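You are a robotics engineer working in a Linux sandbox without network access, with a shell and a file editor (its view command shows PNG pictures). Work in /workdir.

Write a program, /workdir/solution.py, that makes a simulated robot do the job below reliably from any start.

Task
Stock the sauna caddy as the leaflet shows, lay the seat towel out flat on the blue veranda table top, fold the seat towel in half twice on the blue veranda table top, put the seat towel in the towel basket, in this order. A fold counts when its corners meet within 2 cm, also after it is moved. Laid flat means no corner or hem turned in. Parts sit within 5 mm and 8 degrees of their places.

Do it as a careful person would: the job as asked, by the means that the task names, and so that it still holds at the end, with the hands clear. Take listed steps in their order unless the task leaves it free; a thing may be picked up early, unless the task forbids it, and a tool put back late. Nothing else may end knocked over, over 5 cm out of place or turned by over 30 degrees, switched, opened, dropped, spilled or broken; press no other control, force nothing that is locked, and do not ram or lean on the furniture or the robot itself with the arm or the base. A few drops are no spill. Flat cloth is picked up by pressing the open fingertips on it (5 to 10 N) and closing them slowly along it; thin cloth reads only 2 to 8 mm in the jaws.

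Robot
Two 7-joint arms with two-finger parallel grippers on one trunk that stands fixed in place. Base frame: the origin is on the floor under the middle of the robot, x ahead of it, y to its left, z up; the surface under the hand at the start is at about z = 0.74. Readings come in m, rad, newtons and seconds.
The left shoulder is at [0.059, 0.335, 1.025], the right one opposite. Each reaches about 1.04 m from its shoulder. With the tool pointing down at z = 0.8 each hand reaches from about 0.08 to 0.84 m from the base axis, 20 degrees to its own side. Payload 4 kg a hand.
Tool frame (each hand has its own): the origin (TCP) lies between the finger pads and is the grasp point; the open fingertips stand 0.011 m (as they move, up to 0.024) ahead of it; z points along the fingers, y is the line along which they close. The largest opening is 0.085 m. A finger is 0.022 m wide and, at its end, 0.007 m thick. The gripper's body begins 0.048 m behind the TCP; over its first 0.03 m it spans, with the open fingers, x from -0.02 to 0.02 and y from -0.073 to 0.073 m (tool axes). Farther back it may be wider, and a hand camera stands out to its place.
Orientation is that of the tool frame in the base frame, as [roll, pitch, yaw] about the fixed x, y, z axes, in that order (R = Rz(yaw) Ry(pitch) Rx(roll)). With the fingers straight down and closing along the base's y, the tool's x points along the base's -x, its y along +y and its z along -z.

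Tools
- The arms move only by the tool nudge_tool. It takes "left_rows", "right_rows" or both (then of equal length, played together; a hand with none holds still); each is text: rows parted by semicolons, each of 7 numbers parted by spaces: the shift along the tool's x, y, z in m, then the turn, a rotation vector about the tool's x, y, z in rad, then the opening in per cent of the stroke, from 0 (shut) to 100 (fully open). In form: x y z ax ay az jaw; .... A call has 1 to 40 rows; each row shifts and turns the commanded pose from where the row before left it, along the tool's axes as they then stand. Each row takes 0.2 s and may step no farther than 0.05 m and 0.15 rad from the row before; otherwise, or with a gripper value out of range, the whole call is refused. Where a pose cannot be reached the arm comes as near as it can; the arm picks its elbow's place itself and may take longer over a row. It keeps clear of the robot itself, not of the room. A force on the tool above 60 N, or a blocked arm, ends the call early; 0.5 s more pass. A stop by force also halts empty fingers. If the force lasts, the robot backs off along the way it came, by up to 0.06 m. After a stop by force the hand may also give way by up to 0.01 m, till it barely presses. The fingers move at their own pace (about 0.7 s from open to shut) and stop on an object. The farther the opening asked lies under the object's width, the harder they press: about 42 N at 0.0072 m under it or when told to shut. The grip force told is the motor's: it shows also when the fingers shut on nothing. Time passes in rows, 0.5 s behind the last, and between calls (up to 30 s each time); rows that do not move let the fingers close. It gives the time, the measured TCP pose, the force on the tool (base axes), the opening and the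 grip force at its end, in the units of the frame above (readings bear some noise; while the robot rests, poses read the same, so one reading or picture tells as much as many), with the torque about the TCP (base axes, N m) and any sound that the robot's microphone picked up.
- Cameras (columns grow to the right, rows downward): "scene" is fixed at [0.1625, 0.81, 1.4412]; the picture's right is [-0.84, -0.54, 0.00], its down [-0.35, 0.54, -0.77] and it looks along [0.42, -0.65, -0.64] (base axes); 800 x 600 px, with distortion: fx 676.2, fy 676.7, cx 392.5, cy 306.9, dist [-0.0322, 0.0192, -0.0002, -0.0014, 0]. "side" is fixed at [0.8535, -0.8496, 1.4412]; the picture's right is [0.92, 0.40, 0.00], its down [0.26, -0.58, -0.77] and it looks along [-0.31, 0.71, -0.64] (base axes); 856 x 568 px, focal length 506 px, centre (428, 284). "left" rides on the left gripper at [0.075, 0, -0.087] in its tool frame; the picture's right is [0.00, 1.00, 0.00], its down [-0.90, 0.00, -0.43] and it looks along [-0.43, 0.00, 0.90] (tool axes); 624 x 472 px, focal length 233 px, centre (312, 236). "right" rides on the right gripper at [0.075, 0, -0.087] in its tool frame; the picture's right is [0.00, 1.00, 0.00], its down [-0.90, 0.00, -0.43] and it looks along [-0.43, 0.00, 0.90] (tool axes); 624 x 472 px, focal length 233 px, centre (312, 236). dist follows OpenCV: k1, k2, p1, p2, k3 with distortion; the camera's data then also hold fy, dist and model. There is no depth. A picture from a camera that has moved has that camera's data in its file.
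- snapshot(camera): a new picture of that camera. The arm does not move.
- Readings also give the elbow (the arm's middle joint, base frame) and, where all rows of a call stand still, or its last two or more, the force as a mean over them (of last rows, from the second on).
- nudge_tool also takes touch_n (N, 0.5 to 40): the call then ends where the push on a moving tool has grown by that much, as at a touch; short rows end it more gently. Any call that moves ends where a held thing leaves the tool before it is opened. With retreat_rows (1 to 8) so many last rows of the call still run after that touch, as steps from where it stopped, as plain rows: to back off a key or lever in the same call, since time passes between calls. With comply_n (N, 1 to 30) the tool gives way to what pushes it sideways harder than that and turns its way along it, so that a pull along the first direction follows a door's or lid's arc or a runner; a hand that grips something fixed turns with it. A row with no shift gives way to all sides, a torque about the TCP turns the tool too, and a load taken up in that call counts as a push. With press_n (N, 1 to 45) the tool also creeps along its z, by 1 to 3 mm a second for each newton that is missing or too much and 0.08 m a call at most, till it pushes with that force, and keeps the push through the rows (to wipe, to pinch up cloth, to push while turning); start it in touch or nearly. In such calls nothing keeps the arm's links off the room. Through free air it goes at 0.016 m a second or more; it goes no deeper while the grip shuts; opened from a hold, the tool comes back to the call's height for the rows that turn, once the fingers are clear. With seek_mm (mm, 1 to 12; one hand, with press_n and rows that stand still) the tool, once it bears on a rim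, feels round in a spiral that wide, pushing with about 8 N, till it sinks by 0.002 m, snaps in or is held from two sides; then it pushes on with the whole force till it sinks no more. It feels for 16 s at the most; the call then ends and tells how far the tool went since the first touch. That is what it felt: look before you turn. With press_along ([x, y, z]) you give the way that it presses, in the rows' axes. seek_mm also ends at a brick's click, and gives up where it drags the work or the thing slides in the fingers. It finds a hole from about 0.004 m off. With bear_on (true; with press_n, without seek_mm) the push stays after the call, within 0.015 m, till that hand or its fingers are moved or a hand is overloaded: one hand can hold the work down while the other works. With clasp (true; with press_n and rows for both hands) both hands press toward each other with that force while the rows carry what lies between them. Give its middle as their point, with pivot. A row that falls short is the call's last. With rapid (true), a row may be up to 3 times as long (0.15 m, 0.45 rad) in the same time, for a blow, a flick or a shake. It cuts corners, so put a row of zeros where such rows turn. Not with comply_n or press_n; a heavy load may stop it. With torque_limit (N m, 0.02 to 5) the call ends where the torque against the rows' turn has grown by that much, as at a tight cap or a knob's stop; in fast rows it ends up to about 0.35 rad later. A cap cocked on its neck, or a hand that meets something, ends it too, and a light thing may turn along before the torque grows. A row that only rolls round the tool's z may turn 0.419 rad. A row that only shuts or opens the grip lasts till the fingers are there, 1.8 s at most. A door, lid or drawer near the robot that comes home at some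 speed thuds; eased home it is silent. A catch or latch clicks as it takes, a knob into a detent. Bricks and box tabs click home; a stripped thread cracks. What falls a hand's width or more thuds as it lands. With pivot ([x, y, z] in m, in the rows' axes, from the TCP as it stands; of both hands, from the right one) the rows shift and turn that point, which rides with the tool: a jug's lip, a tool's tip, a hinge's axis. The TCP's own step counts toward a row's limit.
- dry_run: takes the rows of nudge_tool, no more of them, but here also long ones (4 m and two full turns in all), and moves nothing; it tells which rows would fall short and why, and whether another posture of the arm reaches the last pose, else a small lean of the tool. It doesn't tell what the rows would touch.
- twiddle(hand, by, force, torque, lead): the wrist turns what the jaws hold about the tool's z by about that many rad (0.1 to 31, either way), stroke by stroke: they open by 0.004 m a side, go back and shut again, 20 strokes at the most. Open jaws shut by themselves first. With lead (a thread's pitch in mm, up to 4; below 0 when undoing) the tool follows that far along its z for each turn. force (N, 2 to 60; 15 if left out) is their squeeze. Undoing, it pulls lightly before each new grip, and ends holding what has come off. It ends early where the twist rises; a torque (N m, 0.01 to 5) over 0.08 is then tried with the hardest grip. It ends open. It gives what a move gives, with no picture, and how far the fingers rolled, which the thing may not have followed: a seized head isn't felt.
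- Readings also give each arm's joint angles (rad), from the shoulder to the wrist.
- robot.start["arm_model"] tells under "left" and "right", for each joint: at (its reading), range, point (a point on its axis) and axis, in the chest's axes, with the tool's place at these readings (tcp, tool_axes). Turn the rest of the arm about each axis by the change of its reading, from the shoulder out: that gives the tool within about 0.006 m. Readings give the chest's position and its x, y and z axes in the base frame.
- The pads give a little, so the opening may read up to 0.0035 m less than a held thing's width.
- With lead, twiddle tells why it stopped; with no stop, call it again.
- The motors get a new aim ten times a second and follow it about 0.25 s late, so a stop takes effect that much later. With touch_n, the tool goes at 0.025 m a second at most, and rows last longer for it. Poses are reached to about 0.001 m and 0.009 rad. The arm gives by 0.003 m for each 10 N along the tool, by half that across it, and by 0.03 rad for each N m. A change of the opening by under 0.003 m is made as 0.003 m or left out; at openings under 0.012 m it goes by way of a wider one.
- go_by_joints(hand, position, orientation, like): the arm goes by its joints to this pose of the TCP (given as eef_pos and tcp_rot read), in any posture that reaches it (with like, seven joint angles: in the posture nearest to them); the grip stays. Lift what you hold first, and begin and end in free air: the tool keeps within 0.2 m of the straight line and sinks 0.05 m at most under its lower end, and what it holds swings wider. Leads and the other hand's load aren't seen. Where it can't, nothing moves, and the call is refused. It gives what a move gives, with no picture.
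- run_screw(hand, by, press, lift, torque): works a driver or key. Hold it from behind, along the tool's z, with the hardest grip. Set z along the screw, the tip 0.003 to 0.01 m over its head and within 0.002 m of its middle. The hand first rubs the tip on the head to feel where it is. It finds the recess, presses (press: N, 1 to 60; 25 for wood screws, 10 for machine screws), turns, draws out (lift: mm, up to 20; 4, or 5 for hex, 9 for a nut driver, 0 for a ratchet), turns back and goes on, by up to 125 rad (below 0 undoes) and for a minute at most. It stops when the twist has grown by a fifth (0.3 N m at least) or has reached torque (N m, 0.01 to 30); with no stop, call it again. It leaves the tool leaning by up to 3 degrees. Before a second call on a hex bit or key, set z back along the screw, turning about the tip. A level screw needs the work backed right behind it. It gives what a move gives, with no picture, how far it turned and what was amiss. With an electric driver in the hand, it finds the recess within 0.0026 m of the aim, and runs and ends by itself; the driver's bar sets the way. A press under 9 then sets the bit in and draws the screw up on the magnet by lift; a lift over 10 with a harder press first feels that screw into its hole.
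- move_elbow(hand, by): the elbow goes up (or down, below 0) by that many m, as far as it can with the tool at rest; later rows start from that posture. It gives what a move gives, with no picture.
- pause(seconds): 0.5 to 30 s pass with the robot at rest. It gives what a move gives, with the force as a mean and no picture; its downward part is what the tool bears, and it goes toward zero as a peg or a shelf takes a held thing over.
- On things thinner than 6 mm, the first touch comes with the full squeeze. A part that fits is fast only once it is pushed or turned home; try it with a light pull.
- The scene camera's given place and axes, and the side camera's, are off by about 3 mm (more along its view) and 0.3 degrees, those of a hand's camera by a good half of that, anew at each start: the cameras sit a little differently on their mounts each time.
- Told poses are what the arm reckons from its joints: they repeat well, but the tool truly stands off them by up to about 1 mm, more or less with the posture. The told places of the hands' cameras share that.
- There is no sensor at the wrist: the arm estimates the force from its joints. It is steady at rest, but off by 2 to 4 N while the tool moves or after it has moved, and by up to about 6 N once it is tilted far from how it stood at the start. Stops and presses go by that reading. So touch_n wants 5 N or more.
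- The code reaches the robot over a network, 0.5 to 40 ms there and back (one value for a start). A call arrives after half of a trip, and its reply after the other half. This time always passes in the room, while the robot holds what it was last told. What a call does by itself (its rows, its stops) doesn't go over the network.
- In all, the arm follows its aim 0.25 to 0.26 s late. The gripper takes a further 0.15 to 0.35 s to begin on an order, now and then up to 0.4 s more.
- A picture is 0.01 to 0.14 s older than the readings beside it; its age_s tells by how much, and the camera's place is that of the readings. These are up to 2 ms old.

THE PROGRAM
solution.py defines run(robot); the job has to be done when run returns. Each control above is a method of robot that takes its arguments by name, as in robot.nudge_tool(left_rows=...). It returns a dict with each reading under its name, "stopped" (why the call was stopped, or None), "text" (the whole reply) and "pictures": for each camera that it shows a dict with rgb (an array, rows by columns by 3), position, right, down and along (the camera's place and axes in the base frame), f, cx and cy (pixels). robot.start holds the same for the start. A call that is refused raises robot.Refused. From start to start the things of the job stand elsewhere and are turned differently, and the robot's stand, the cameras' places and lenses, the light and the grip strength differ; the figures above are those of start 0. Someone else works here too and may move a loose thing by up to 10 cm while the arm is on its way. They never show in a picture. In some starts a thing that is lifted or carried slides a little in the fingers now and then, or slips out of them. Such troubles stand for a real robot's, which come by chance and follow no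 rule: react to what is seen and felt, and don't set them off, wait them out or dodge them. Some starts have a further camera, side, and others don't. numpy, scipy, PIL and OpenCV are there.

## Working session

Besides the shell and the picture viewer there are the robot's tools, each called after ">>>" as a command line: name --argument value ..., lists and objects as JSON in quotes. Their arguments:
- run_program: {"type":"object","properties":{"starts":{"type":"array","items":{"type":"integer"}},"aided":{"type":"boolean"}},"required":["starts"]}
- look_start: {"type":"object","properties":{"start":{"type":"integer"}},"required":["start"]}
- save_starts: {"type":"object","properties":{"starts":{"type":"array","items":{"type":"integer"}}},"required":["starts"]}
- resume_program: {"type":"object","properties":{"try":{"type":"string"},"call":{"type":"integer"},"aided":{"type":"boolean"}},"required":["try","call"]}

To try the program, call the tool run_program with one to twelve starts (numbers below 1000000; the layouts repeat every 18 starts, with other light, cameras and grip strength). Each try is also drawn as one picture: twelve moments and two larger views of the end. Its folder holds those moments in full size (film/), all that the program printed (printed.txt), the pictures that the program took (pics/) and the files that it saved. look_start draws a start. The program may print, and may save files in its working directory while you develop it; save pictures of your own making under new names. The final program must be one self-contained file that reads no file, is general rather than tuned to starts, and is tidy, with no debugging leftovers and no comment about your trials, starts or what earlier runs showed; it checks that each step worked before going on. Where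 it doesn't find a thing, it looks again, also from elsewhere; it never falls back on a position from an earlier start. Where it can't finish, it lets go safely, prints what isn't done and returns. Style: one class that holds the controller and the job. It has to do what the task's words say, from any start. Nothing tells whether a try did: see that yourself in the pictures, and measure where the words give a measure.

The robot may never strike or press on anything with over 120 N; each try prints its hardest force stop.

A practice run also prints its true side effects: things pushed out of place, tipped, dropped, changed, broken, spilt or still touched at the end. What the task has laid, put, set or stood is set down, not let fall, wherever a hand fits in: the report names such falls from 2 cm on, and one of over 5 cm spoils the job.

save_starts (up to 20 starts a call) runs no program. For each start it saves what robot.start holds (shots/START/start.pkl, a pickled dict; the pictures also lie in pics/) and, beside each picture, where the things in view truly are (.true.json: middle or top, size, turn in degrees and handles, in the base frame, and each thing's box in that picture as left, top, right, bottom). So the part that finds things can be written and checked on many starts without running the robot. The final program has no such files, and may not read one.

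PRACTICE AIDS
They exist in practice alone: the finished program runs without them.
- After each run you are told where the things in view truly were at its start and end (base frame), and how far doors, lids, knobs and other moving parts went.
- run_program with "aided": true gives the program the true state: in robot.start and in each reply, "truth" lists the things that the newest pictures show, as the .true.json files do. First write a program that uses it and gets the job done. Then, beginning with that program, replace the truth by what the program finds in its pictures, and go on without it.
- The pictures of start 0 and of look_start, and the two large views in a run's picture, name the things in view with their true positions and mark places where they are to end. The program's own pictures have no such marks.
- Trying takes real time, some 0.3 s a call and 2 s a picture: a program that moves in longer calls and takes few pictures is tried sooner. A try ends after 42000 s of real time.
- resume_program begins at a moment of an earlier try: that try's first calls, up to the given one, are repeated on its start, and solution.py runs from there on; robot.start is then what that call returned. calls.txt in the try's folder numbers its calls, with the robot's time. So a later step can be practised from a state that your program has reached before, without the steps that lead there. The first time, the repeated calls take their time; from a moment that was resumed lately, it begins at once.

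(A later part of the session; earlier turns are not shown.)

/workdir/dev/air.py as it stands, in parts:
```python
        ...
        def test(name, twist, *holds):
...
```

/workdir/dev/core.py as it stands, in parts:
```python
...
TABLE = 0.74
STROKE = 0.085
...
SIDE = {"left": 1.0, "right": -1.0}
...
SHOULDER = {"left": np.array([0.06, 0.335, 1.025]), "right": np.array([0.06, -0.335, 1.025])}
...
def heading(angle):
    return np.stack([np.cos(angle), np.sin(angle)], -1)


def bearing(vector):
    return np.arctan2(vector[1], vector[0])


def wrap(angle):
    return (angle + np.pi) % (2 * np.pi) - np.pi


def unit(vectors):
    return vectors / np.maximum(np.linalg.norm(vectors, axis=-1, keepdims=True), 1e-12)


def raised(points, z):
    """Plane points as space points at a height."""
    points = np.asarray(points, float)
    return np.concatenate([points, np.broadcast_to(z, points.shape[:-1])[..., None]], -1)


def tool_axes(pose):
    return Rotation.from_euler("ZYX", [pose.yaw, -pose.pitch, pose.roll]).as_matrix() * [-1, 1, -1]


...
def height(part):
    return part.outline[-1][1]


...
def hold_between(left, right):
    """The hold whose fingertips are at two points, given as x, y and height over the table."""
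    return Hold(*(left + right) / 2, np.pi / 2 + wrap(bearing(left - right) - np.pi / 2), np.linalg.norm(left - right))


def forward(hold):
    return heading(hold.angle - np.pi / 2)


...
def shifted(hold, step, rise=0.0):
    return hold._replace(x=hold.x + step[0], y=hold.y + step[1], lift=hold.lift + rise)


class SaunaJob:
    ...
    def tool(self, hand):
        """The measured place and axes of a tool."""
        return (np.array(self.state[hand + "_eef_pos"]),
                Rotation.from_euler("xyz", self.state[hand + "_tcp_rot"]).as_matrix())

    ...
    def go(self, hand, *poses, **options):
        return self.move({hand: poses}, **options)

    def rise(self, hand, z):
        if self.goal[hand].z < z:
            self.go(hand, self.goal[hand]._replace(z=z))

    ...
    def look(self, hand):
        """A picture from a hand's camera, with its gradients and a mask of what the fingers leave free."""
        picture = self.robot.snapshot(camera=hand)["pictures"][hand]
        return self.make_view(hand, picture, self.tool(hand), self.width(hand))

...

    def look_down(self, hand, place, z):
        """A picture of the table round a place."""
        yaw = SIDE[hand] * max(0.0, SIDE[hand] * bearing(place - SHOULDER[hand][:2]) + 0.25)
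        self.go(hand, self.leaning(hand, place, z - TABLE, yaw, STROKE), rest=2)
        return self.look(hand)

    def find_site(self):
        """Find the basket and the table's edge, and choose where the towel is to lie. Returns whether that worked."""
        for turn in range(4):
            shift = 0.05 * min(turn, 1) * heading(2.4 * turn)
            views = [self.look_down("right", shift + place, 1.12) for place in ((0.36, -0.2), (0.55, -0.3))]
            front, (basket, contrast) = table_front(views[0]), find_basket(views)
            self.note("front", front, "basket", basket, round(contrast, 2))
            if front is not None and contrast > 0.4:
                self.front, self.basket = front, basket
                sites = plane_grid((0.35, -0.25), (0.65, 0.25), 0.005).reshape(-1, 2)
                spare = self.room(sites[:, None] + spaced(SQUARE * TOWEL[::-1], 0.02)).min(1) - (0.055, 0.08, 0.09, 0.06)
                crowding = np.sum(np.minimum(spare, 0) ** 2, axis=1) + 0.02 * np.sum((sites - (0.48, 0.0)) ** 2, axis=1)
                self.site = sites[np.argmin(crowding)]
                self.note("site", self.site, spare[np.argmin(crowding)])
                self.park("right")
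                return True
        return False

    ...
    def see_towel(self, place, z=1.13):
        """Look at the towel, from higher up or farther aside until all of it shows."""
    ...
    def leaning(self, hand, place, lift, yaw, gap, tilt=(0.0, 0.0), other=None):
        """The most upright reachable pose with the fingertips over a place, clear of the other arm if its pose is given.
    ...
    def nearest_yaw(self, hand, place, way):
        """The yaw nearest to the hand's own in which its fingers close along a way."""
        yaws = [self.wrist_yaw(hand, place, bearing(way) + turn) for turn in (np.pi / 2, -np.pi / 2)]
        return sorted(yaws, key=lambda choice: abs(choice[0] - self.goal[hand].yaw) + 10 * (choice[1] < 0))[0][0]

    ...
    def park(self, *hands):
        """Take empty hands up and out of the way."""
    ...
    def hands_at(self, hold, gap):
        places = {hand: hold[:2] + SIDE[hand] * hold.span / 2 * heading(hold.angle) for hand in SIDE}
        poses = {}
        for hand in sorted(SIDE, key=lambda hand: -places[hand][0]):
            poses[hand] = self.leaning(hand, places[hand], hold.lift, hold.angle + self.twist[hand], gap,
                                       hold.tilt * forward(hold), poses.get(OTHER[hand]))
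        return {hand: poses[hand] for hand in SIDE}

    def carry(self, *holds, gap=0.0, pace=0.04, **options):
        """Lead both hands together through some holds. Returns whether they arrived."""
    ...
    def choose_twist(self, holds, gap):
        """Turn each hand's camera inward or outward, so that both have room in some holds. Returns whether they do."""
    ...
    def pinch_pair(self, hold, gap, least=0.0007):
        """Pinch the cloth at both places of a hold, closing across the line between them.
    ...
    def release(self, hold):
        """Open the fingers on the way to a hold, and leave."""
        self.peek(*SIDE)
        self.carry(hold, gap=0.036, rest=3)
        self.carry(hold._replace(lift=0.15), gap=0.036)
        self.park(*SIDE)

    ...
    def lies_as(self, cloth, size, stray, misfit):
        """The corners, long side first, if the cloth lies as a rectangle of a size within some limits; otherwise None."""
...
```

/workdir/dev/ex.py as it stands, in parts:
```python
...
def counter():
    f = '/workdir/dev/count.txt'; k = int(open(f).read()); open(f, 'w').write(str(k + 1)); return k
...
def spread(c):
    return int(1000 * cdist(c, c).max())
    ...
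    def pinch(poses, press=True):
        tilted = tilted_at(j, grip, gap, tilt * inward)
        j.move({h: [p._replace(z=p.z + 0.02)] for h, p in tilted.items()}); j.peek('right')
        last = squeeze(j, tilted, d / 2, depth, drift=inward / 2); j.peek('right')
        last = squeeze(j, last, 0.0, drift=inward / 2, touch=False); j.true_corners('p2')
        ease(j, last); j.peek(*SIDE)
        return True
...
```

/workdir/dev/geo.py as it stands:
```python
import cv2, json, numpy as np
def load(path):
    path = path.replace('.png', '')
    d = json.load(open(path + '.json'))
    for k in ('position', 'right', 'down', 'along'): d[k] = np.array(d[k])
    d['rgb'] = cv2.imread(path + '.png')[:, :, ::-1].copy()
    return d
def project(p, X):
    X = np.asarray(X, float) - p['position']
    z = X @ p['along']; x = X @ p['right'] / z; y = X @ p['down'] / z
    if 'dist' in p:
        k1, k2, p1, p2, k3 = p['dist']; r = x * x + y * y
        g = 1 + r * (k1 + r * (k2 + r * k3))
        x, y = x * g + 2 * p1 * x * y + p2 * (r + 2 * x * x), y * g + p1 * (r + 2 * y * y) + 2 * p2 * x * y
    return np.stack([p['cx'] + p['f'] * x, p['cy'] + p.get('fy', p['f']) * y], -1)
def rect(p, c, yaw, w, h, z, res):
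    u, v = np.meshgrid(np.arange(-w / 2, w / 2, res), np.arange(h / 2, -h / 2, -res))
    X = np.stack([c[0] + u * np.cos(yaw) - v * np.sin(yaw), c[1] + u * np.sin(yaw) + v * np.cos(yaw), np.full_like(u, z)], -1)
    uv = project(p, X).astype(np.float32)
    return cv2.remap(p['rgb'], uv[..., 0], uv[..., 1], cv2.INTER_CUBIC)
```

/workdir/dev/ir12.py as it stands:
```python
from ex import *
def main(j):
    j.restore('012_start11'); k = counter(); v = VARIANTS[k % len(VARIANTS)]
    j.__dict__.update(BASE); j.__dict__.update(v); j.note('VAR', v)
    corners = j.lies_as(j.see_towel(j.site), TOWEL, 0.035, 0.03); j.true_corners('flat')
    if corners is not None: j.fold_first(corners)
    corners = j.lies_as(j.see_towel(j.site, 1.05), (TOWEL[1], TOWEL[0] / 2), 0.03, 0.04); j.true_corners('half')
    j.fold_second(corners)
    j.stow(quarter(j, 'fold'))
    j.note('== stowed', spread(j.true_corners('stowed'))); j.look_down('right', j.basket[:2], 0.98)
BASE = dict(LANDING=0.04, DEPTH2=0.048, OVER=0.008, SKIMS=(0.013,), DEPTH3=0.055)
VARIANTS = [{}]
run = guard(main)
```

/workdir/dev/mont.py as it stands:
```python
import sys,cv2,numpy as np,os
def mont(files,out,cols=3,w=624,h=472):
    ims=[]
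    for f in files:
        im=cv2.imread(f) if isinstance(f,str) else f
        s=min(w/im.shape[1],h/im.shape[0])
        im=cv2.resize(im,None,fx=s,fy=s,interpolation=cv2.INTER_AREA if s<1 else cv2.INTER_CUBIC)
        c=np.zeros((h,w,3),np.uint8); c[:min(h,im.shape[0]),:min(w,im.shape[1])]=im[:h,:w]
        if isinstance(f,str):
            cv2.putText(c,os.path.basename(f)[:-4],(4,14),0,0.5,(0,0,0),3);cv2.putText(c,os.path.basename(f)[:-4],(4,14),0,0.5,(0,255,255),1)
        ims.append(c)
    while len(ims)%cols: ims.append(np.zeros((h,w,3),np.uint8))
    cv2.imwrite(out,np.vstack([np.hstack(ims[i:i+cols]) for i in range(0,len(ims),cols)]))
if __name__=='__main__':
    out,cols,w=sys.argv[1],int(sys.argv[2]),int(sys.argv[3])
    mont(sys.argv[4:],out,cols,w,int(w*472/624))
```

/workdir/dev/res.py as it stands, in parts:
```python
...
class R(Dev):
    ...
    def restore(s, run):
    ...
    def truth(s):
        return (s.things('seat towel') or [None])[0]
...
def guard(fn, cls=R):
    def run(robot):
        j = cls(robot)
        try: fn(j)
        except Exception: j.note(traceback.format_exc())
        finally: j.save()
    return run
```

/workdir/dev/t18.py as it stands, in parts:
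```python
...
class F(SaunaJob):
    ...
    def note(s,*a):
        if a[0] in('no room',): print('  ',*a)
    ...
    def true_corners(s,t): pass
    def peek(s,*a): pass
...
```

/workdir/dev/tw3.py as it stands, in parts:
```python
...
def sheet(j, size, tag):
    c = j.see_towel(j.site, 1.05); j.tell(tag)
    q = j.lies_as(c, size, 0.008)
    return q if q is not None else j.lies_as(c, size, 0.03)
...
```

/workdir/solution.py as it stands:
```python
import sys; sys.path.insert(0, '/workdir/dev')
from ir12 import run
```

```bash
cd /workdir; cat dev/ex.py dev/zoom.py dev/devjob.py; tail -n +6 runs/033_start11/log.txt | cut -c1-220; ls runs/033_start11/pics | head -80; cat runs/033_start11/calls.txt | cut -c1-100 | tail -n 80
```

```text
from res import *
def counter():
    f = '/workdir/dev/count.txt'; k = int(open(f).read()); open(f, 'w').write(str(k + 1)); return k
def squeeze(j, poses, final, depth=0.0035, drift=(0.0, 0.0), touch=True):
    """press and close to a final gap"""
    closing = {}
    for hand, pose in poses.items():
        if touch: j.go(hand, pose._replace(z=pose.z - 0.008), touch_n=6)
        level = j.tool(hand)[0][2] - depth if touch else pose.z
        gaps = np.linspace(pose.gap, final, 2 + int((pose.gap - final) / 0.0055))
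        sag = np.array([tip_reach(g) for g in gaps]); levels = level + 0.85 * np.r_[0, sag[:-1] - sag[0]]
        shut = np.r_[0, pose.gap - gaps[:-1]]
        closing[hand] = [pose._replace(x=pose.x + 0.001 * (k % 2) + drift[0] * d, y=pose.y + drift[1] * d, z=z, gap=gap) for k, (z, gap, d) in enumerate(zip(levels, gaps, shut))]
    j.move(closing, rest=3)
    j.note('squeeze', round(final, 3), [(j.width(h), j.state[h + '_ft_force'][2]) for h in poses])
    return {h: p[-1] for h, p in closing.items()}
def ease(j, last, top=0.02):
    j.move({h: [p._replace(z=p.z + rise) for rise in np.geomspace(0.0015, top, 9)] for h, p in last.items()}, rest=1)
    j.note('eased', [j.width(h) for h in last])
def pressed(j, poses, final, force=7, drift=0.0):
    """touch, then close under a steady push"""
    for hand, pose in poses.items(): j.go(hand, pose._replace(z=pose.z - 0.008), touch_n=6)
    gap = next(iter(poses.values())).gap
    gaps = np.r_[np.linspace(gap, final, 2 + int((gap - final) / 0.007)), final, final]
    j.state = j.robot.nudge_tool(**{h + '_rows': '; '.join(f'{0.001 * (-1) ** k} 0 0 0 0 0 {100 * g / STROKE:.1f}' for k, g in enumerate(gaps)) for h in poses}, press_n=force)
    j.note('pressed', final, [(j.width(h), j.state[h + '_ft_force'][2]) for h in poses])
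    for h in poses: j.resync(h); j.goal[h] = j.goal[h]._replace(gap=final)
    return {h: j.goal[h] for h in poses}
def leaned(j, hold, gap, lean):
    """hands at a hold, leaning toward -y about the fingertips"""
    out = {}
    for h, p in j.hands_at(hold, gap).items():
        q = p._replace(roll=lean * np.sign(np.cos(p.yaw))); shift = tip_reach(gap) * (tool_axes(p)[:, 2] - tool_axes(q)[:, 2])
        out[h] = Pose(*(q[:3] + shift + (gap / 2 + 0.007) * abs(np.sin(lean)) * UP), *q[3:])
    return out
def along(j, steps, **k):
    P = [leaned(j, *s) for s in steps]; j.hold = steps[-1][0]
    return j.move({h: [p[h] for p in P] for h in SIDE}, **k)
def tilted_at(j, hold, gap, tilt):
    """hands at a hold with the fingers pointing a little along the horizontal vector tilt (its length is the angle)"""
    out = {}
    for h, p in j.hands_at(hold, gap).items():
        a = np.linalg.norm(tilt); axes = Rotation.from_rotvec(np.cross(-UP, raised(tilt, 0.0))).as_matrix() @ tool_axes(p)
        yaw, pitch, roll = Rotation.from_matrix(axes * [-1, 1, -1]).as_euler('ZYX')
        low = lambda A: np.abs(A[2, :2]) @ (0.011, gap / 2 + 0.007)
        shift = tip_reach(gap) * (tool_axes(p)[:, 2] - axes[:, 2]) + (low(axes) - low(tool_axes(p))) * UP
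        out[h] = Pose(*(p[:3] + shift), p.yaw + wrap(yaw - p.yaw), -pitch, roll, gap)
    return out
def path(j, steps, **k):
    P = [tilted_at(j, *s) for s in steps]; j.hold = steps[-1][0]
    return j.move({h: [p[h] for p in P] for h in SIDE}, **k)
def spread(c):
    return int(1000 * cdist(c, c).max())
def quarter(j, tag):
    corners = j.lies_as(j.see_towel(j.site, 1.0), np.array(TOWEL) / 2, 0.06, 0.07); j.note('==', tag, spread(j.true_corners(tag))); return corners
def edge_pinch(j, a, b, inward, d, tilt, inset=0.014, beyond=0.012, depth=0.0035):
    """a: right end, b: left end"""
    way = unit(b - a); gap = d + beyond; mid = (d - beyond) / 2 * inward
    grip = hold_between(*raised([b - inset * way + mid, a + inset * way + mid], 0.0))
    j.note('twist', j.choose_twist([grip], gap), j.twist)
    def pinch(poses, press=True):
        tilted = tilted_at(j, grip, gap, tilt * inward)
        j.move({h: [p._replace(z=p.z + 0.02)] for h, p in tilted.items()}); j.peek('right')
        last = squeeze(j, tilted, d / 2, depth, drift=inward / 2); j.peek('right')
        last = squeeze(j, last, 0.0, drift=inward / 2, touch=False); j.true_corners('p2')
        ease(j, last); j.peek(*SIDE)
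        return True
    j.pinch = pinch
    j.pinch_pair(grip, gap)
    j.hold = shifted(j.hold, gap / 2 * inward)
def tip_pose(j, hand, place, lift, yaw, gap, tilt):
    """fingertips' middle over place, lowest point at lift, fingers pointing along the horizontal vector tilt"""
    up = tool_axes(Pose(0, 0, 0, yaw)); axes = Rotation.from_rotvec(np.cross(-UP, raised(np.array(tilt, float), 0.0))).as_matrix() @ up
    y, pitch, roll = Rotation.from_matrix(axes * [-1, 1, -1]).as_euler('ZYX')
    tips = raised(place, TABLE + lift + np.abs(axes[2, :2]) @ (0.011, gap / 2 + 0.007))
    return Pose(*(tips - tip_reach(gap) * axes[:, 2]), yaw + wrap(y - yaw), -pitch, roll, gap)
def sides(j):
    c = j.lies_as(j.see_towel(j.site, 1.05), (TOWEL[1], TOWEL[0] / 2), 0.03, 0.04); j.true_corners('half')
    return [sorted(side, key=lambda p: p[0]) for side in np.split(c[np.argsort(c[:, 1])], 2)]
def line(ends, depth, lift, inset=0.016):
    way = unit(ends[1] - ends[0]); off = depth * leftward(way)
    return hold_between(*raised([ends[0] + inset * way + off, ends[1] - inset * way + off], lift))
"""zoom.py cols width run[:i,j] ... : close-ups between the fingertips (all peeks by default)"""
from rd import *
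ims=[]
for a in sys.argv[3:]:
    d,_,idx=a.partition(':'); r=Run(d)
    for i in [int(i) for i in idx.split(',')] if idx else [i for i,m in enumerate(r.meta) if m['by']=='peek']:
        im=cv2.imread(r.files[i])[195:365,202:422]; im=cv2.resize(im,None,fx=2,fy=2,interpolation=cv2.INTER_CUBIC); im=np.clip(255*(im/255)**0.7,0,255).astype(np.uint8)
        cv2.putText(im,'%s v%d %s %.1f'%(os.path.basename(r.d).replace('start','s'),i,r.meta[i]['hand'][0],1000*r.meta[i]['gap']),(2,18),0,0.65,(0,255,255),2); ims.append(im)
w=int(sys.argv[2]); mont(ims,'/workdir/v/a.png',int(sys.argv[1]),w,int(w*170/220))
import sys, pickle, time, json, traceback
sys.path.insert(0, '/workdir/dev')
from core import *
import core
np.set_printoptions(suppress=True, linewidth=200, precision=4)
NAMES = {'first can': 'berry cordial can', 'second can': 'berry cordial can', 'green bottle': 'green scent bottle', 'brown bottle': 'brown scent bottle',
         'grey bottle': 'grey scent bottle', 'balm pot': 'foot balm pot', 'soap': 'round yellow soap', 'brush': 'round bath brush'}

def watchdog(limit):
    """Ends a practice try that takes too long."""
    import threading, os, signal, faulthandler
    def late(*a): raise TimeoutError('watchdog')
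    try:
        signal.signal(signal.SIGALRM, late); signal.alarm(int(limit))
    except ValueError:
        pass
    t = threading.Timer(limit + 120, lambda: os._exit(3)); t.daemon = True; t.start()

class Spy:
    """Logs every call of the robot."""
    def __init__(s, robot):
        s._r = robot; s.start = robot.start; s.Refused = robot.Refused; s.n = 0; s.truth = robot.start.get('truth'); s.t = robot.start.get('t', 0)
        s.f = open('log.txt', 'w', buffering=1); s.t0 = time.time()
    def __getattr__(s, name):
        fn = getattr(s._r, name)
        def call(**kw):
            r = fn(**kw); s.n += 1
            if r.get('truth') and (name == 'snapshot' or not s.truth): s.truth = r['truth']
            s.t = r.get('t', s.t)
            if r.get('stopped') and 'as much as was asked' not in r['stopped']: print(f'  [{s.n}] STOP', r['stopped'][:200], file=s.f)
            for l in r['text'].split('\n'):
                if name != 'dry_run' and any(k in l for k in ('out of reach', 'sound', 'heard', 'thud', 'click')): print(f'  [{s.n}] !!', l[:200], file=s.f)
            return r
        return call

class Dev(SaunaJob):
    LIMIT = 3300
    def __init__(s, robot):
        s.views = []; watchdog(s.LIMIT)
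        super().__init__(Spy(robot))
    def note(s, *a):
        print(f'[{s.robot.n} v{len(s.views) - 1} t{s.robot.t:.0f} r{time.time() - s.robot.t0:.0f}]', *a, file=s.robot.f)
    def look(s, hand):
        v = super().look(hand)
        s.views.append(dict(hand=hand, tool=v['tool'], gap=s.width(hand), truth=s.robot.truth, mount=s.mount[hand].copy(), n=s.robot.n, goal=dict(s.goal),
                            tools={h: s.tool(h) for h in SIDE}, by=sys._getframe(1).f_code.co_name))
        v['index'] = len(s.views) - 1; s.save()
        return v
    def save(s):
        pickle.dump(s.views, open('views.pkl', 'wb'))
    def things(s, name):
        return [t for t in s.robot.truth if t['name'] == name] if s.robot.truth else []
[0 v-1 t392 r0] VAR {}
[2 v0 t393 r1] sheet [-1.  2.  5.  1.] stray 5.3 area 1.018
[3 v0 t393 r2] C flat [[320, 268, 3], [321, -161, 9], [653, -158, 8], [655, 273, 3]] 0.751
[8 v0 t406 r12] touch left [0.337 0.053 0.76  0.015 0.    0.    0.054] 0.0017
[9 v0 t408 r16] touch right [0.641 0.057 0.76  0.015 0.    0.    0.054] 0.0016
[10 v0 t411 r27] shut [(0.004, [0.9, 0.4, 8.7]), (0.0025, [1.5, -1.3, 4.8])]
[11 v0 t413 r37] eased [0.0025, 0.0025]
[14 v2 t417 r56] hung True [0.0025, 0.0025]
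[15 v2 t417 r57] C hung [[322, -84, 6], [336, -116, 10], [648, -110, 6], [657, -84, 8]] 0.962
[23 v5 t429 r83] sheet [ 9.  5. -0.  4.] stray 5.6 area 1.046
[24 v5 t429 r83] C half [[324, -54, 1], [326, -56, 16], [653, -54, 19], [660, -50, 7]] 0.76
[29 v5 t446 r96] touch left [ 0.346  0.145  0.76   4.693 -0.     0.05   0.06 ] 0.0
[30 v5 t448 r103] touch right [ 0.342 -0.046  0.761 -4.604 -0.006 -0.05   0.06 ] 0.0001
[31 v5 t452 r121] shut [(0.0043, [-1.7, 0.1, 10.5]), (0.0036, [-2.5, -0.7, 11.1])]
[32 v5 t454 r136] eased [0.004, 0.0036]
[35 v7 t458 r154] hung True [0.004, 0.0036]
[36 v7 t458 r155] C hung [[377, -70, 301], [377, -67, 325], [420, -76, 16], [398, -80, 11]] 1.066
[39 v7 t462 r178] C over [[489, -69, 52], [490, -67, 76], [400, -82, 0], [392, -77, 3]] 0.817
[40 v8 t462 r178] corner left [0.4075 0.1343] [0.4075 0.1358]
[41 v9 t462 r179] corner right [ 0.4075 -0.0843] [ 0.3955 -0.0738]
[43 v9 t464 r190] C down [[435, -66, 17], [435, -63, 41], [399, -81, 0], [391, -77, 3]] 0.782
[47 v11 t465 r197] C open [[408, -67, 12], [403, -65, 35], [397, -82, 0], [389, -77, 4]] 0.776
[53 v13 t469 r208] C skim [[368, -59, 9], [356, -64, 30], [362, -78, 0], [354, -74, 5]] 0.771
[59 v16 t482 r218] sheet [13. -7. -3.  3.] stray 5.6 area 1.03
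[60 v16 t482 r219] C fold [[368, -59, 9], [356, -64, 30], [362, -78, 0], [354, -74, 5]] 0.771
[60 v16 t482 r219] == fold 33
[65 v16 t498 r232] touch left [ 0.516  0.119  0.76   1.489 -0.     0.07   0.067] -0.0001
[66 v16 t500 r238] touch right [ 0.5   -0.079  0.76  -4.794  0.     0.07   0.067] 0.0002
[67 v16 t503 r259] shut [(0.0072, [4.3, -1.5, 9.8]), (0.0133, [6.2, -0.3, 9.8])]
[68 v16 t506 r276] eased [0.0068, 0.0122]
[71 v18 t513 r314] hung True [0.0065, 0.0122]
[72 v18 t513 r315] C hung [[447, -462, 6], [555, -572, 43], [581, -513, 5], [449, -451, 9]] 0.911
[79 v20 t524 r339] C stowed [[446, -463, 5], [570, -545, 19], [580, -513, 5], [447, -450, 5]] 0.802
[79 v20 t524 r339] == stowed 156
266_left.json
266_left.png
268_left.json
268_left.png
269_scene.json
269_scene.png
278_left.json
278_left.png
279_right.json
279_right.png
282_scene.json
282_scene.png
284_left.json
284_left.png
285_right.json
285_right.png
290_left.json
290_left.png
291_scene.json
291_scene.png
301_left.json
301_left.png
302_right.json
302_right.png
304_scene.json
304_scene.png
307_scene.json
307_scene.png
308_left.json
308_left.png
309_right.json
309_right.png
311_scene.json
311_scene.png
312_left.json
312_left.png
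313_right.json
313_right.png
315_scene.json
315_scene.png
316_left.json
316_left.png
317_right.json
317_right.png
321_scene.json
321_scene.png
322_left.json
322_left.png
323_right.json
323_right.png
327_left.json
327_left.png
328_scene.json
328_scene.png
337_left.json
337_left.png
338_right.json
338_right.png
341_scene.json
341_scene.png
343_left.json
343_left.png
344_right.json
344_right.png
348_scene.json
348_scene.png
350_right.json
350_right.png
226 392.6 s snapshot
227 392.8 s snapshot
228 395.4 s nudge_tool
229 398.3 s nudge_tool
230 402.2 s nudge_tool
231 403.7 s nudge_tool
232 405.6 s nudge_tool
233 407.5 s nudge_tool
234 410.9 s nudge_tool
235 413.4 s nudge_tool
236 413.4 s snapshot
237 413.4 s snapshot
238 417.2 s nudge_tool
239 417.2 s snapshot
240 419.8 s nudge_tool
241 419.8 s snapshot
242 419.9 s snapshot
243 421.2 s nudge_tool
244 423.4 s nudge_tool
245 426.9 s nudge_tool
246 429.3 s nudge_tool
247 429.3 s snapshot
248 429.4 s snapshot
249 432.4 s nudge_tool
250 440.6 s nudge_tool
251 442.8 s nudge_tool
252 444.2 s nudge_tool
253 446.1 s nudge_tool
254 448.0 s nudge_tool
255 451.6 s nudge_tool
256 454.1 s nudge_tool
257 454.1 s snapshot
258 454.1 s snapshot
259 457.5 s nudge_tool
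260 457.5 s snapshot
261 459.7 s nudge_tool
262 462.0 s nudge_tool
263 462.0 s snapshot
264 462.0 s snapshot
265 462.1 s snapshot
266 463.6 s nudge_tool
267 463.6 s snapshot
268 463.7 s snapshot
269 463.7 s snapshot
270 465.1 s nudge_tool
271 465.1 s snapshot
272 465.1 s snapshot
273 465.2 s snapshot
274 466.1 s nudge_tool
275 467.2 s nudge_tool
276 469.4 s nudge_tool
277 469.4 s snapshot
278 469.4 s snapshot
279 469.4 s snapshot
280 470.8 s nudge_tool
281 479.2 s nudge_tool
282 481.5 s nudge_tool
283 481.5 s snapshot
284 481.7 s snapshot
285 484.2 s nudge_tool
286 492.4 s nudge_tool
287 494.3 s nudge_tool
288 495.6 s nudge_tool
289 497.7 s nudge_tool
290 499.7 s nudge_tool
291 503.4 s nudge_tool
292 505.9 s nudge_tool
293 506.0 s snapshot
294 506.0 s snapshot
295 512.7 s nudge_tool
296 512.7 s snapshot
297 514.5 s nudge_tool
298 514.5 s snapshot
299 514.5 s snapshot
300 515.9 s nudge_tool
301 517.2 s nudge_tool
302 523.5 s nudge_tool
303 523.6 s snapshot
304 525.7 s nudge_tool
305 525.7 s snapshot
```

```bash
cd /workdir; cat dev/rd.py | head -40; cat dev/crop.py; python - <<'E'
import cv2, numpy as np
d='runs/033_start11/pics/'
ims=[]
for f in ('327_left','337_left','338_right','341_scene','348_scene','350_right'):
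    im=cv2.imread(d+f+'.png')
    if 'scene' in f: im=im[100:400,200:600]
    ims.append(cv2.resize(im,(624,472)))
cv2.imwrite('v/a.png',np.vstack([np.hstack(ims[:3]),np.hstack(ims[3:])]))
E
```

```text
"""reading runs"""
import sys, glob, pickle, os
sys.path.insert(0, '/workdir/dev')
from core import *
import geo
from mont import mont
np.set_printoptions(suppress=True, linewidth=200, precision=4)
class _R: pass
def job(cls=SaunaJob):
    r = _R(); r.start = pickle.load(open('/workdir/shots/0/start.pkl', 'rb')); return cls(r)
class Run:
    def __init__(s, d, cls=SaunaJob):
        s.d = d if os.path.isdir(d) else glob.glob('/workdir/runs/' + d)[0]
        s.meta = pickle.load(open(s.d + '/views.pkl', 'rb'))
        s.files = [f for f in sorted(glob.glob(s.d + '/pics/*.png'), key=lambda f: int(os.path.basename(f).split('_')[0])) if not os.path.basename(f).startswith('000') and ('left' in f[-10:] or 'right' in f[-10:])]
        s.files = s.files[len(s.files) - len(s.meta):]
        s.j = job(cls)
    def view(s, i):
        m = s.meta[i]; s.j.mount[m['hand']] = m['mount']
        v = s.j.make_view(m['hand'], geo.load(s.files[i]), m['tool'], m['gap']); v['meta'] = m
        return v
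    def bgr(s, i):
        im = cv2.imread(s.files[i]); cv2.putText(im, f'v{i}', (4, 460), 0, 0.8, (0, 255, 255), 2); return im
if __name__ == '__main__':
    r = Run(sys.argv[1]); cols = int(sys.argv[2]); w = int(sys.argv[3]); idx = []
    for a in sys.argv[4:]:
        idx += list(range(int(a.split(':')[0]), min(len(r.meta), int(a.split(':')[1])))) if ':' in a else [int(a)]
    mont([r.bgr(i) for i in idx], '/workdir/v/a.png', cols, w, int(w * 472 / 624))
"""crop.py cols width run:i,j,k ... : the region round the fingertips"""
from rd import *
ims=[]
for a in sys.argv[3:]:
    d,idx=a.split(':'); r=Run(d)
    for i in idx.split(','):
        im=cv2.imread(r.files[int(i)])[170:370,182:442].copy(); cv2.putText(im,d.split('start')[1]+' v'+i,(2,12),0,0.45,(0,255,255),1); ims.append(im)
w=int(sys.argv[2]); mont(ims,'/workdir/v/b.png',int(sys.argv[1]),w,int(w*200/260))
```

View /workdir/v/a.png

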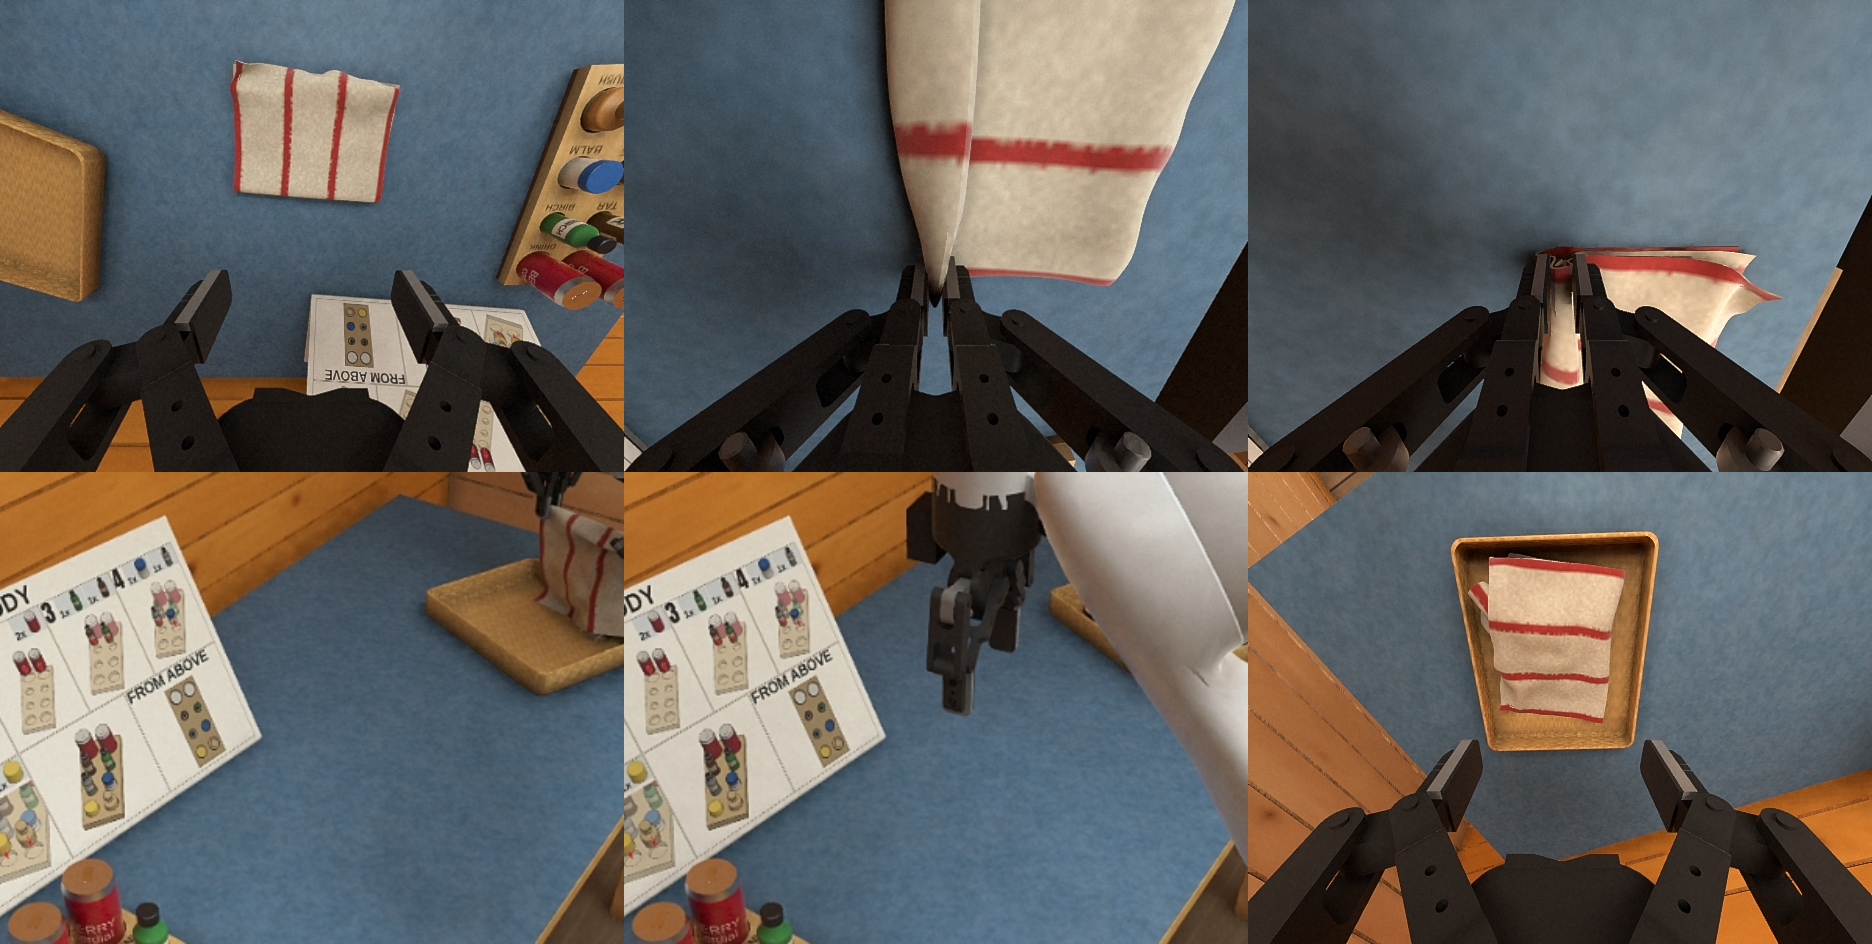

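```bash
cd /workdir; head -5 runs/033_start11/log.txt
cat > dev/ir13.py <<'E'
from ex import *
def rel(j, tag):
    c = j.true_corners(); d = (c - c[0]) * 1000
    j.note('==', tag, np.round(c[0] * 1000), np.round(d[1:]).astype(int).tolist(), 'spread', spread(c), 'top', j.truth()['top_z'])
def slide(j, corners, goal, turn):
    middle = corners.mean(0); hand = 'right'
    yaw = np.pi / 2 + 0.3
    at = lambda share, lift: j.leaning(hand, middle + share * (goal - middle), lift, yaw + share * turn, STROKE)
    j.park('left'); j.go(hand, at(0, 0.1), at(0, 0.025), rest=1)
    j.go(hand, at(0, 0.0), touch_n=5); z = j.tool(hand)[0][2]
    j.note('touch', z, j.state[hand + '_ft_force'])
    j.go(hand, *[at(s, 0)._replace(z=z - 0.0005) for s in np.linspace(0, 1, 16)], rest=1)
    j.note('slid', j.state[hand + '_ft_force'], j.tool(hand)[0][2]); j.peek(hand)
    j.go(hand, at(1, 0.1)); j.park(hand)
def main(j):
    j.restore('012_start11'); k = counter(); v = VARIANTS[k % len(VARIANTS)]; j.note('VAR', v)
    corners = j.lies_as(j.see_towel(j.site, 1.0), np.array(TOWEL) / 2, 0.06, 0.07); rel(j, 'start')
    way = heading(j.basket[2] - np.pi / 2)
    goal = j.basket[:2] - (BASKET[1] / 2 + 0.09 + 0.0825) * way
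    long = corners[1] - corners[0]; long = long * np.sign(long[1])
    slide(j, corners, goal, wrap(j.basket[2] - bearing(long))); rel(j, 'slid')
    corners = j.lies_as(j.see_towel(goal, 1.0), np.array(TOWEL) / 2, 0.06, 0.07)
    near, far = sorted(sorted(corners, key=lambda c: -c @ way)[:2], key=lambda c: c[0])
    depth = v['depth']; gap = depth + 0.012
    wall = j.basket[:2] - BASKET[1] / 2 * way; end = j.basket[:2] + (0.0825 - depth + 0.012) * way
    if v['mode'] == 'one':
        hand = 'right'; j.park('left')
        place = (near + far) / 2 - (depth - 0.012) / 2 * way
        yaw = j.nearest_yaw(hand, place, way)
        pose = j.leaning(hand, place, 0.0, yaw, gap, -0.07 * way)
        j.go(hand, pose._replace(z=pose.z + 0.1), pose._replace(z=pose.z + 0.025), rest=1)
        j.pinch({hand: pose}, -way); rel(j, 'pinched')
        here = place - gap / 2 * way
        at = lambda p, lift: j.leaning(hand, p, lift, yaw, 0.0)
        j.go(hand, at(here + 0.03 * way, 0.05), at(wall - 0.03 * way, v['lift']), pace=0.02); rel(j, 'before'); j.peek(hand)
        j.go(hand, at(wall + 0.05 * way, v['lift']), pace=0.02); rel(j, 'over'); j.peek(hand)
        j.go(hand, at(wall + 0.1 * way, 0.05), at(end + 0.015 * way, 0.03), at(end + 0.02 * way, 0.015), pace=0.02); rel(j, 'in'); j.peek(hand)
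        j.go(hand, at(end + 0.03 * way, 0.018)._replace(gap=0.03), rest=3); j.rise(hand, 0.9)
    else:
        grip = hold_between(*raised([near + 0.03 * unit(far - near), far - 0.03 * unit(far - near)], 0.0))
        sign = np.sign(forward(grip) @ -way)
        grip = shifted(grip, -(depth - 0.012) / 2 * way)._replace(tilt=sign * 0.07)
        at = lambda p, lift: Hold(*p, lift, np.pi + j.basket[2], grip.span)
        holds = [at(grip[:2] + 0.0 * way, 0.045), at(wall - 0.03 * way, v['lift']), at(wall + 0.05 * way, v['lift']), at(wall + 0.1 * way, 0.04), at(end + 0.015 * way, 0.03), at(end + 0.02 * way, 0.015), at(end + 0.03 * way, 0.018)]
        j.note('twist', j.choose_twist([grip] + holds, 0.036), j.twist, [np.round(p, 2) for p in j.hands_at(grip, gap).values()])
        j.pinch_pair(grip, gap); rel(j, 'pinched')
        j.carry(*holds[:2], pace=0.02); rel(j, 'before'); j.peek(*SIDE)
        j.carry(holds[2], pace=0.02); rel(j, 'over')
        j.carry(*holds[3:6], pace=0.02); rel(j, 'in')
        j.release(holds[6])
    j.look_down('right', j.basket[:2], 0.95); rel(j, 'stowed')
VARIANTS = [dict(mode='one', depth=0.05, lift=0.08), dict(mode='two', depth=0.05, lift=0.06)]
run = guard(main)
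E
echo 0 > dev/count.txt; sed -i 's/ir12/ir13/' solution.py; cat solution.py
```

```text
[0 v-1 t392 r0] calibrated [0.5185 0.432  4.7348] 1 [0.7416 0.1548 0.2183 0.5557 1.5992 0.9539]
[0 v-1 t392 r0] leaflet [ 0.7348  0.2318 -0.0935]
[0 v-1 t392 r0] front 0.27400000000000013 basket [ 0.5363 -0.4247 -0.4135]
[0 v-1 t392 r0] site [0.49  0.025]
[0 v-1 t392 r0] STOCKED
import sys; sys.path.insert(0, '/workdir/dev')
from ir13 import run
```

>>> resume_program --try "033_start11" --call 284 --aided true

```text
start 11: the program ran to its end; ended at 507 s after 19 calls; force stops 0; side effects: none; picture: runs/034_start11/film.png
truly, at the start (base frame, m): sauna caddy middle [0.518, 0.431, 0.751], turned -89.0 degrees; brown scent bottle middle [0.473, 0.252, 0.785], turned -10.0 degrees; green scent bottle middle [0.456, 0.054, 0.785], turned 76.0 degrees; grey scent bottle middle [0.583, 0.138, 0.785], turned 20.0 degrees; foot balm pot middle [0.299, 0.191, 0.766], turned 135.0 degrees; round yellow soap middle [0.364, 0.019, 0.758], turned -65.0 degrees; round bath brush middle [0.482, 0.181, 0.773], turned -59.0 degrees; berry cordial can middle [0.591, 0.212, 0.786], turned 46.0 degrees; berry cordial can middle [0.641, -0.006, 0.786], turned 26.0 degrees; seat towel middle [0.446, -0.115, 0.759], its own corners [[0.456, -0.01, 0.741], [0.511, -0.158, 0.741], [0.392, -0.23, 0.742], [0.347, -0.063, 0.756]], 27% lying open; blue veranda table top top [0.62, -0.05, 0.74], turned -90.0 degrees; towel basket top [0.538, -0.43, 0.745], turned -114.0 degrees; towel basket middle [0.538, -0.43, 0.76], turned -114.0 degrees; sauna caddy leaflet middle [0.83, 0.223, 0.873], turned -95.0 degrees
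truly, at the end (base frame, m): sauna caddy middle [0.518, 0.431, 0.751], turned -89.0 degrees; brown scent bottle middle [0.561, 0.468, 0.793], turned -92.0 degrees; green scent bottle middle [0.563, 0.397, 0.793], turned 136.0 degrees; grey scent bottle middle [0.483, 0.466, 0.793], turned 19.0 degrees; foot balm pot middle [0.484, 0.395, 0.774], turned 135.0 degrees; round yellow soap middle [0.405, 0.463, 0.766], turned -65.0 degrees; round bath brush middle [0.407, 0.393, 0.781], turned -59.0 degrees; berry cordial can middle [0.639, 0.399, 0.794], turned 39.0 degrees; berry cordial can middle [0.637, 0.47, 0.794], turned 25.0 degrees; seat towel middle [0.635, -0.155, 0.745], its own corners [[0.528, -0.181, 0.756], [0.522, -0.177, 0.778], [0.511, -0.186, 0.741], [0.507, -0.178, 0.745]], 26% lying open; blue veranda table top top [0.62, -0.05, 0.74], turned -90.0 degrees; towel basket top [0.538, -0.43, 0.745], turned -114.0 degrees; towel basket middle [0.538, -0.43, 0.76], turned -114.0 degrees
```

>>> resume_program --try "033_start11" --call 284 --aided true

```text
start 11: the program ran to its end; ended at 506 s after 19 calls; force stops 0; side effects: none; picture: runs/035_start11/film.png
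truly, at the start (base frame, m): sauna caddy middle [0.518, 0.431, 0.751], turned -89.0 degrees; brown scent bottle middle [0.473, 0.252, 0.785], turned -10.0 degrees; green scent bottle middle [0.456, 0.054, 0.785], turned 76.0 degrees; grey scent bottle middle [0.583, 0.138, 0.785], turned 20.0 degrees; foot balm pot middle [0.299, 0.191, 0.766], turned 135.0 degrees; round yellow soap middle [0.364, 0.019, 0.758], turned -65.0 degrees; round bath brush middle [0.482, 0.181, 0.773], turned -59.0 degrees; berry cordial can middle [0.591, 0.212, 0.786], turned 46.0 degrees; berry cordial can middle [0.641, -0.006, 0.786], turned 26.0 degrees; seat towel middle [0.446, -0.115, 0.759], its own corners [[0.456, -0.01, 0.741], [0.511, -0.158, 0.741], [0.392, -0.23, 0.742], [0.347, -0.063, 0.756]], 27% lying open; blue veranda table top top [0.62, -0.05, 0.74], turned -90.0 degrees; towel basket top [0.538, -0.43, 0.745], turned -114.0 degrees; towel basket middle [0.538, -0.43, 0.76], turned -114.0 degrees; sauna caddy leaflet middle [0.83, 0.223, 0.873], turned -95.0 degrees
truly, at the end (base frame, m): sauna caddy middle [0.518, 0.431, 0.751], turned -89.0 degrees; brown scent bottle middle [0.561, 0.468, 0.793], turned -92.0 degrees; green scent bottle middle [0.563, 0.397, 0.793], turned 136.0 degrees; grey scent bottle middle [0.483, 0.466, 0.793], turned 19.0 degrees; foot balm pot middle [0.484, 0.395, 0.774], turned 135.0 degrees; round yellow soap middle [0.405, 0.463, 0.766], turned -65.0 degrees; round bath brush middle [0.407, 0.393, 0.781], turned -59.0 degrees; berry cordial can middle [0.639, 0.399, 0.794], turned 39.0 degrees; berry cordial can middle [0.637, 0.47, 0.794], turned 25.0 degrees; seat towel middle [0.642, -0.162, 0.745], its own corners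 [[0.537, -0.181, 0.751], [0.525, -0.179, 0.773], [0.518, -0.192, 0.741], [0.515, -0.184, 0.746]], 25% lying open; blue veranda table top top [0.62, -0.05, 0.74], turned -90.0 degrees; towel basket top [0.538, -0.43, 0.745], turned -114.0 degrees; towel basket middle [0.538, -0.43, 0.76], turned -114.0 degrees
```

```bash
cd /workdir; ls runs | tail -3; for d in $(ls -d runs/03[45]*); do echo $d; tail -n +6 $d/log.txt | cut -c1-260; done
```

```text
033_start11
034_start11
035_start11
runs/034_start11
[0 v-1 t482 r0] VAR {'mode': 'one', 'depth': 0.05, 'lift': 0.08}
[2 v0 t483 r1] sheet [13. -7. -3.  3.] stray 6.0 area 1.032
[3 v0 t483 r2] == start [368. -59. 750.] [[-12, -5, 21], [-6, -19, -9], [-14, -15, -4]] spread 33 top 0.771
[6 v0 t491 r10] touch 0.7548 [0.1, -1.5, 1.5]
[7 v0 t495 r27] slid [1.1, -1.6, 0.9] 0.7552
[11 v1 t499 r33] == slid [ 528. -181.  756.] [[-6, 4, 22], [-17, -5, -15], [-21, 3, -11]] spread 39 top 0.778
[19 v5 t507 r39] Traceback (most recent call last):
  File "/workdir/dev/res.py", line 33, in run
    try: fn(j)
         ~~^^^
  File "/workdir/dev/ir13.py", line 23, in main
    near, far = sorted(sorted(corners, key=lambda c: -c @ way)[:2], key=lambda c: c[0])
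                       ~~~~~~^^^^^^^^^^^^^^^^^^^^^^^^^^^^^^^^^
TypeError: 'NoneType' object is not iterable

runs/035_start11
[0 v-1 t482 r0] VAR {'mode': 'two', 'depth': 0.05, 'lift': 0.06}
[2 v0 t483 r1] sheet [13. -7. -3.  3.] stray 6.0 area 1.033
[3 v0 t483 r2] == start [368. -59. 750.] [[-12, -5, 21], [-6, -19, -9], [-14, -15, -4]] spread 33 top 0.771
[6 v0 t490 r10] touch 0.7548 [1.2, 0.2, 0.9]
[7 v0 t494 r25] slid [2.3, -0.4, 1.0] 0.7551
[11 v1 t498 r30] == slid [ 537. -181.  751.] [[-12, 2, 22], [-19, -11, -10], [-22, -3, -5]] spread 35 top 0.773
[19 v5 t506 r37] Traceback (most recent call last):
  File "/workdir/dev/res.py", line 33, in run
    try: fn(j)
         ~~^^^
  File "/workdir/dev/ir13.py", line 23, in main
    near, far = sorted(sorted(corners, key=lambda c: -c @ way)[:2], key=lambda c: c[0])
                       ~~~~~~^^^^^^^^^^^^^^^^^^^^^^^^^^^^^^^^^
TypeError: 'NoneType' object is not iterable
```

```bash
cd /workdir; python dev/rd.py 035_start11 3 520 1:6
```

```text
(no output)
```

View /workdir/v/a.png

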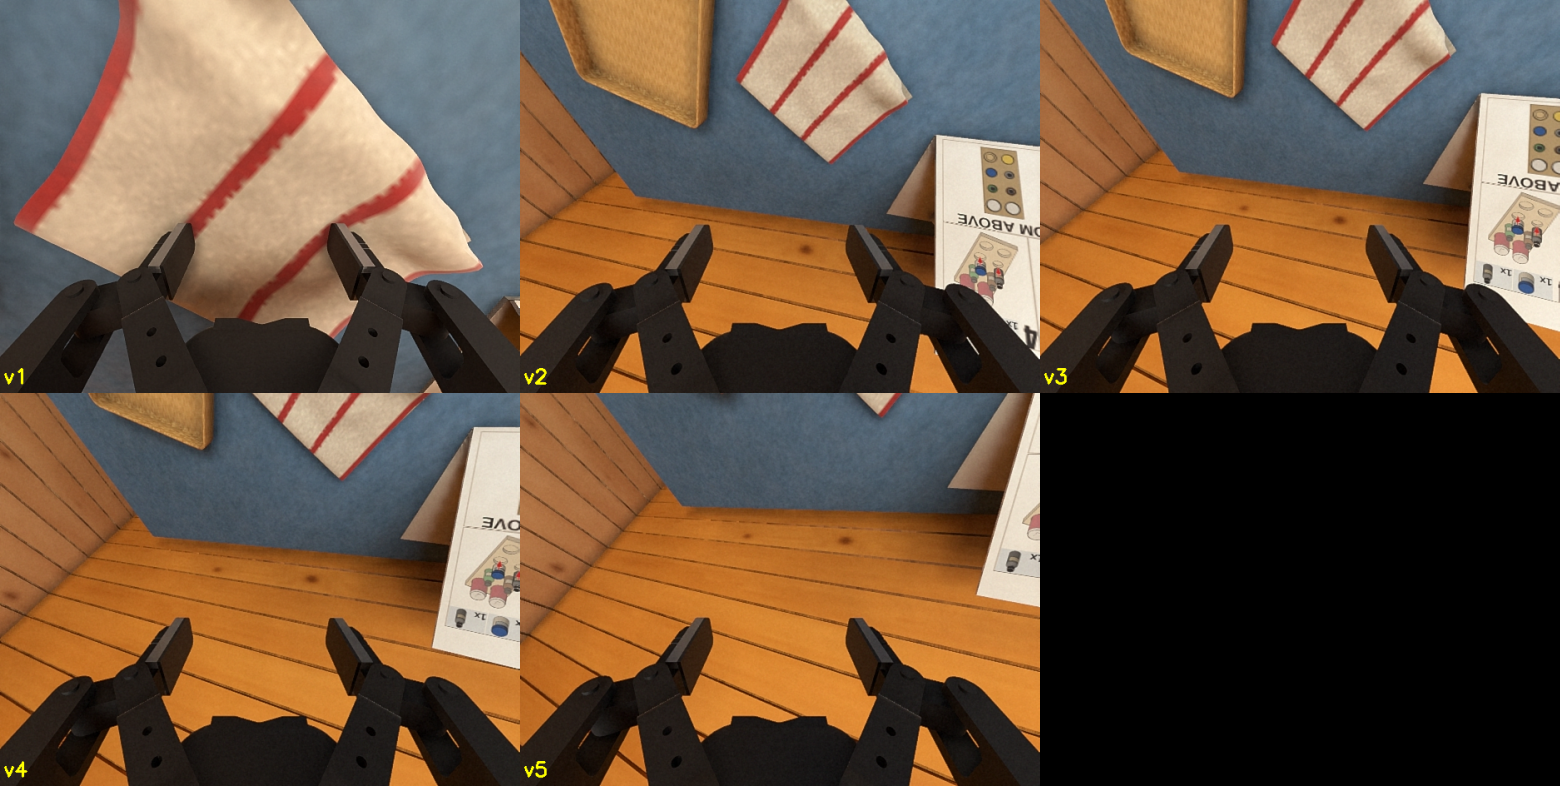

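```bash
cd /workdir; python - <<'E'
import re
s=open('dev/core.py').read()
old=s[s.index("    def look_down("):s.index("    def find_site(")]
new='''    def look_down(self, hand, place, z):
        """A picture of the table round a place, at which the fingers point from a height."""
        away = unit(place - SHOULDER[hand][:2])
        yaw = SIDE[hand] * max(0.0, SIDE[hand] * bearing(away) + 0.25)
        for back in np.arange(0, 0.3, 0.01):
            pose = self.leaning(hand, place - back * away, z - TABLE, yaw, STROKE)
            if (z - TABLE) * np.tan(np.arccos(-tool_axes(pose)[2, 2])) < back + 0.005:
                break
        self.go(hand, pose, rest=2)
        return self.look(hand)

'''
open('dev/core.py','w').write(s.replace(old,new))
s=open('dev/ir13.py').read()
s=s.replace("yaw = np.pi / 2 + 0.3","yaw = -0.3")
open('dev/ir13.py','w').write(s)
E
echo 0 > dev/count.txt
```

```text
(no output)
```

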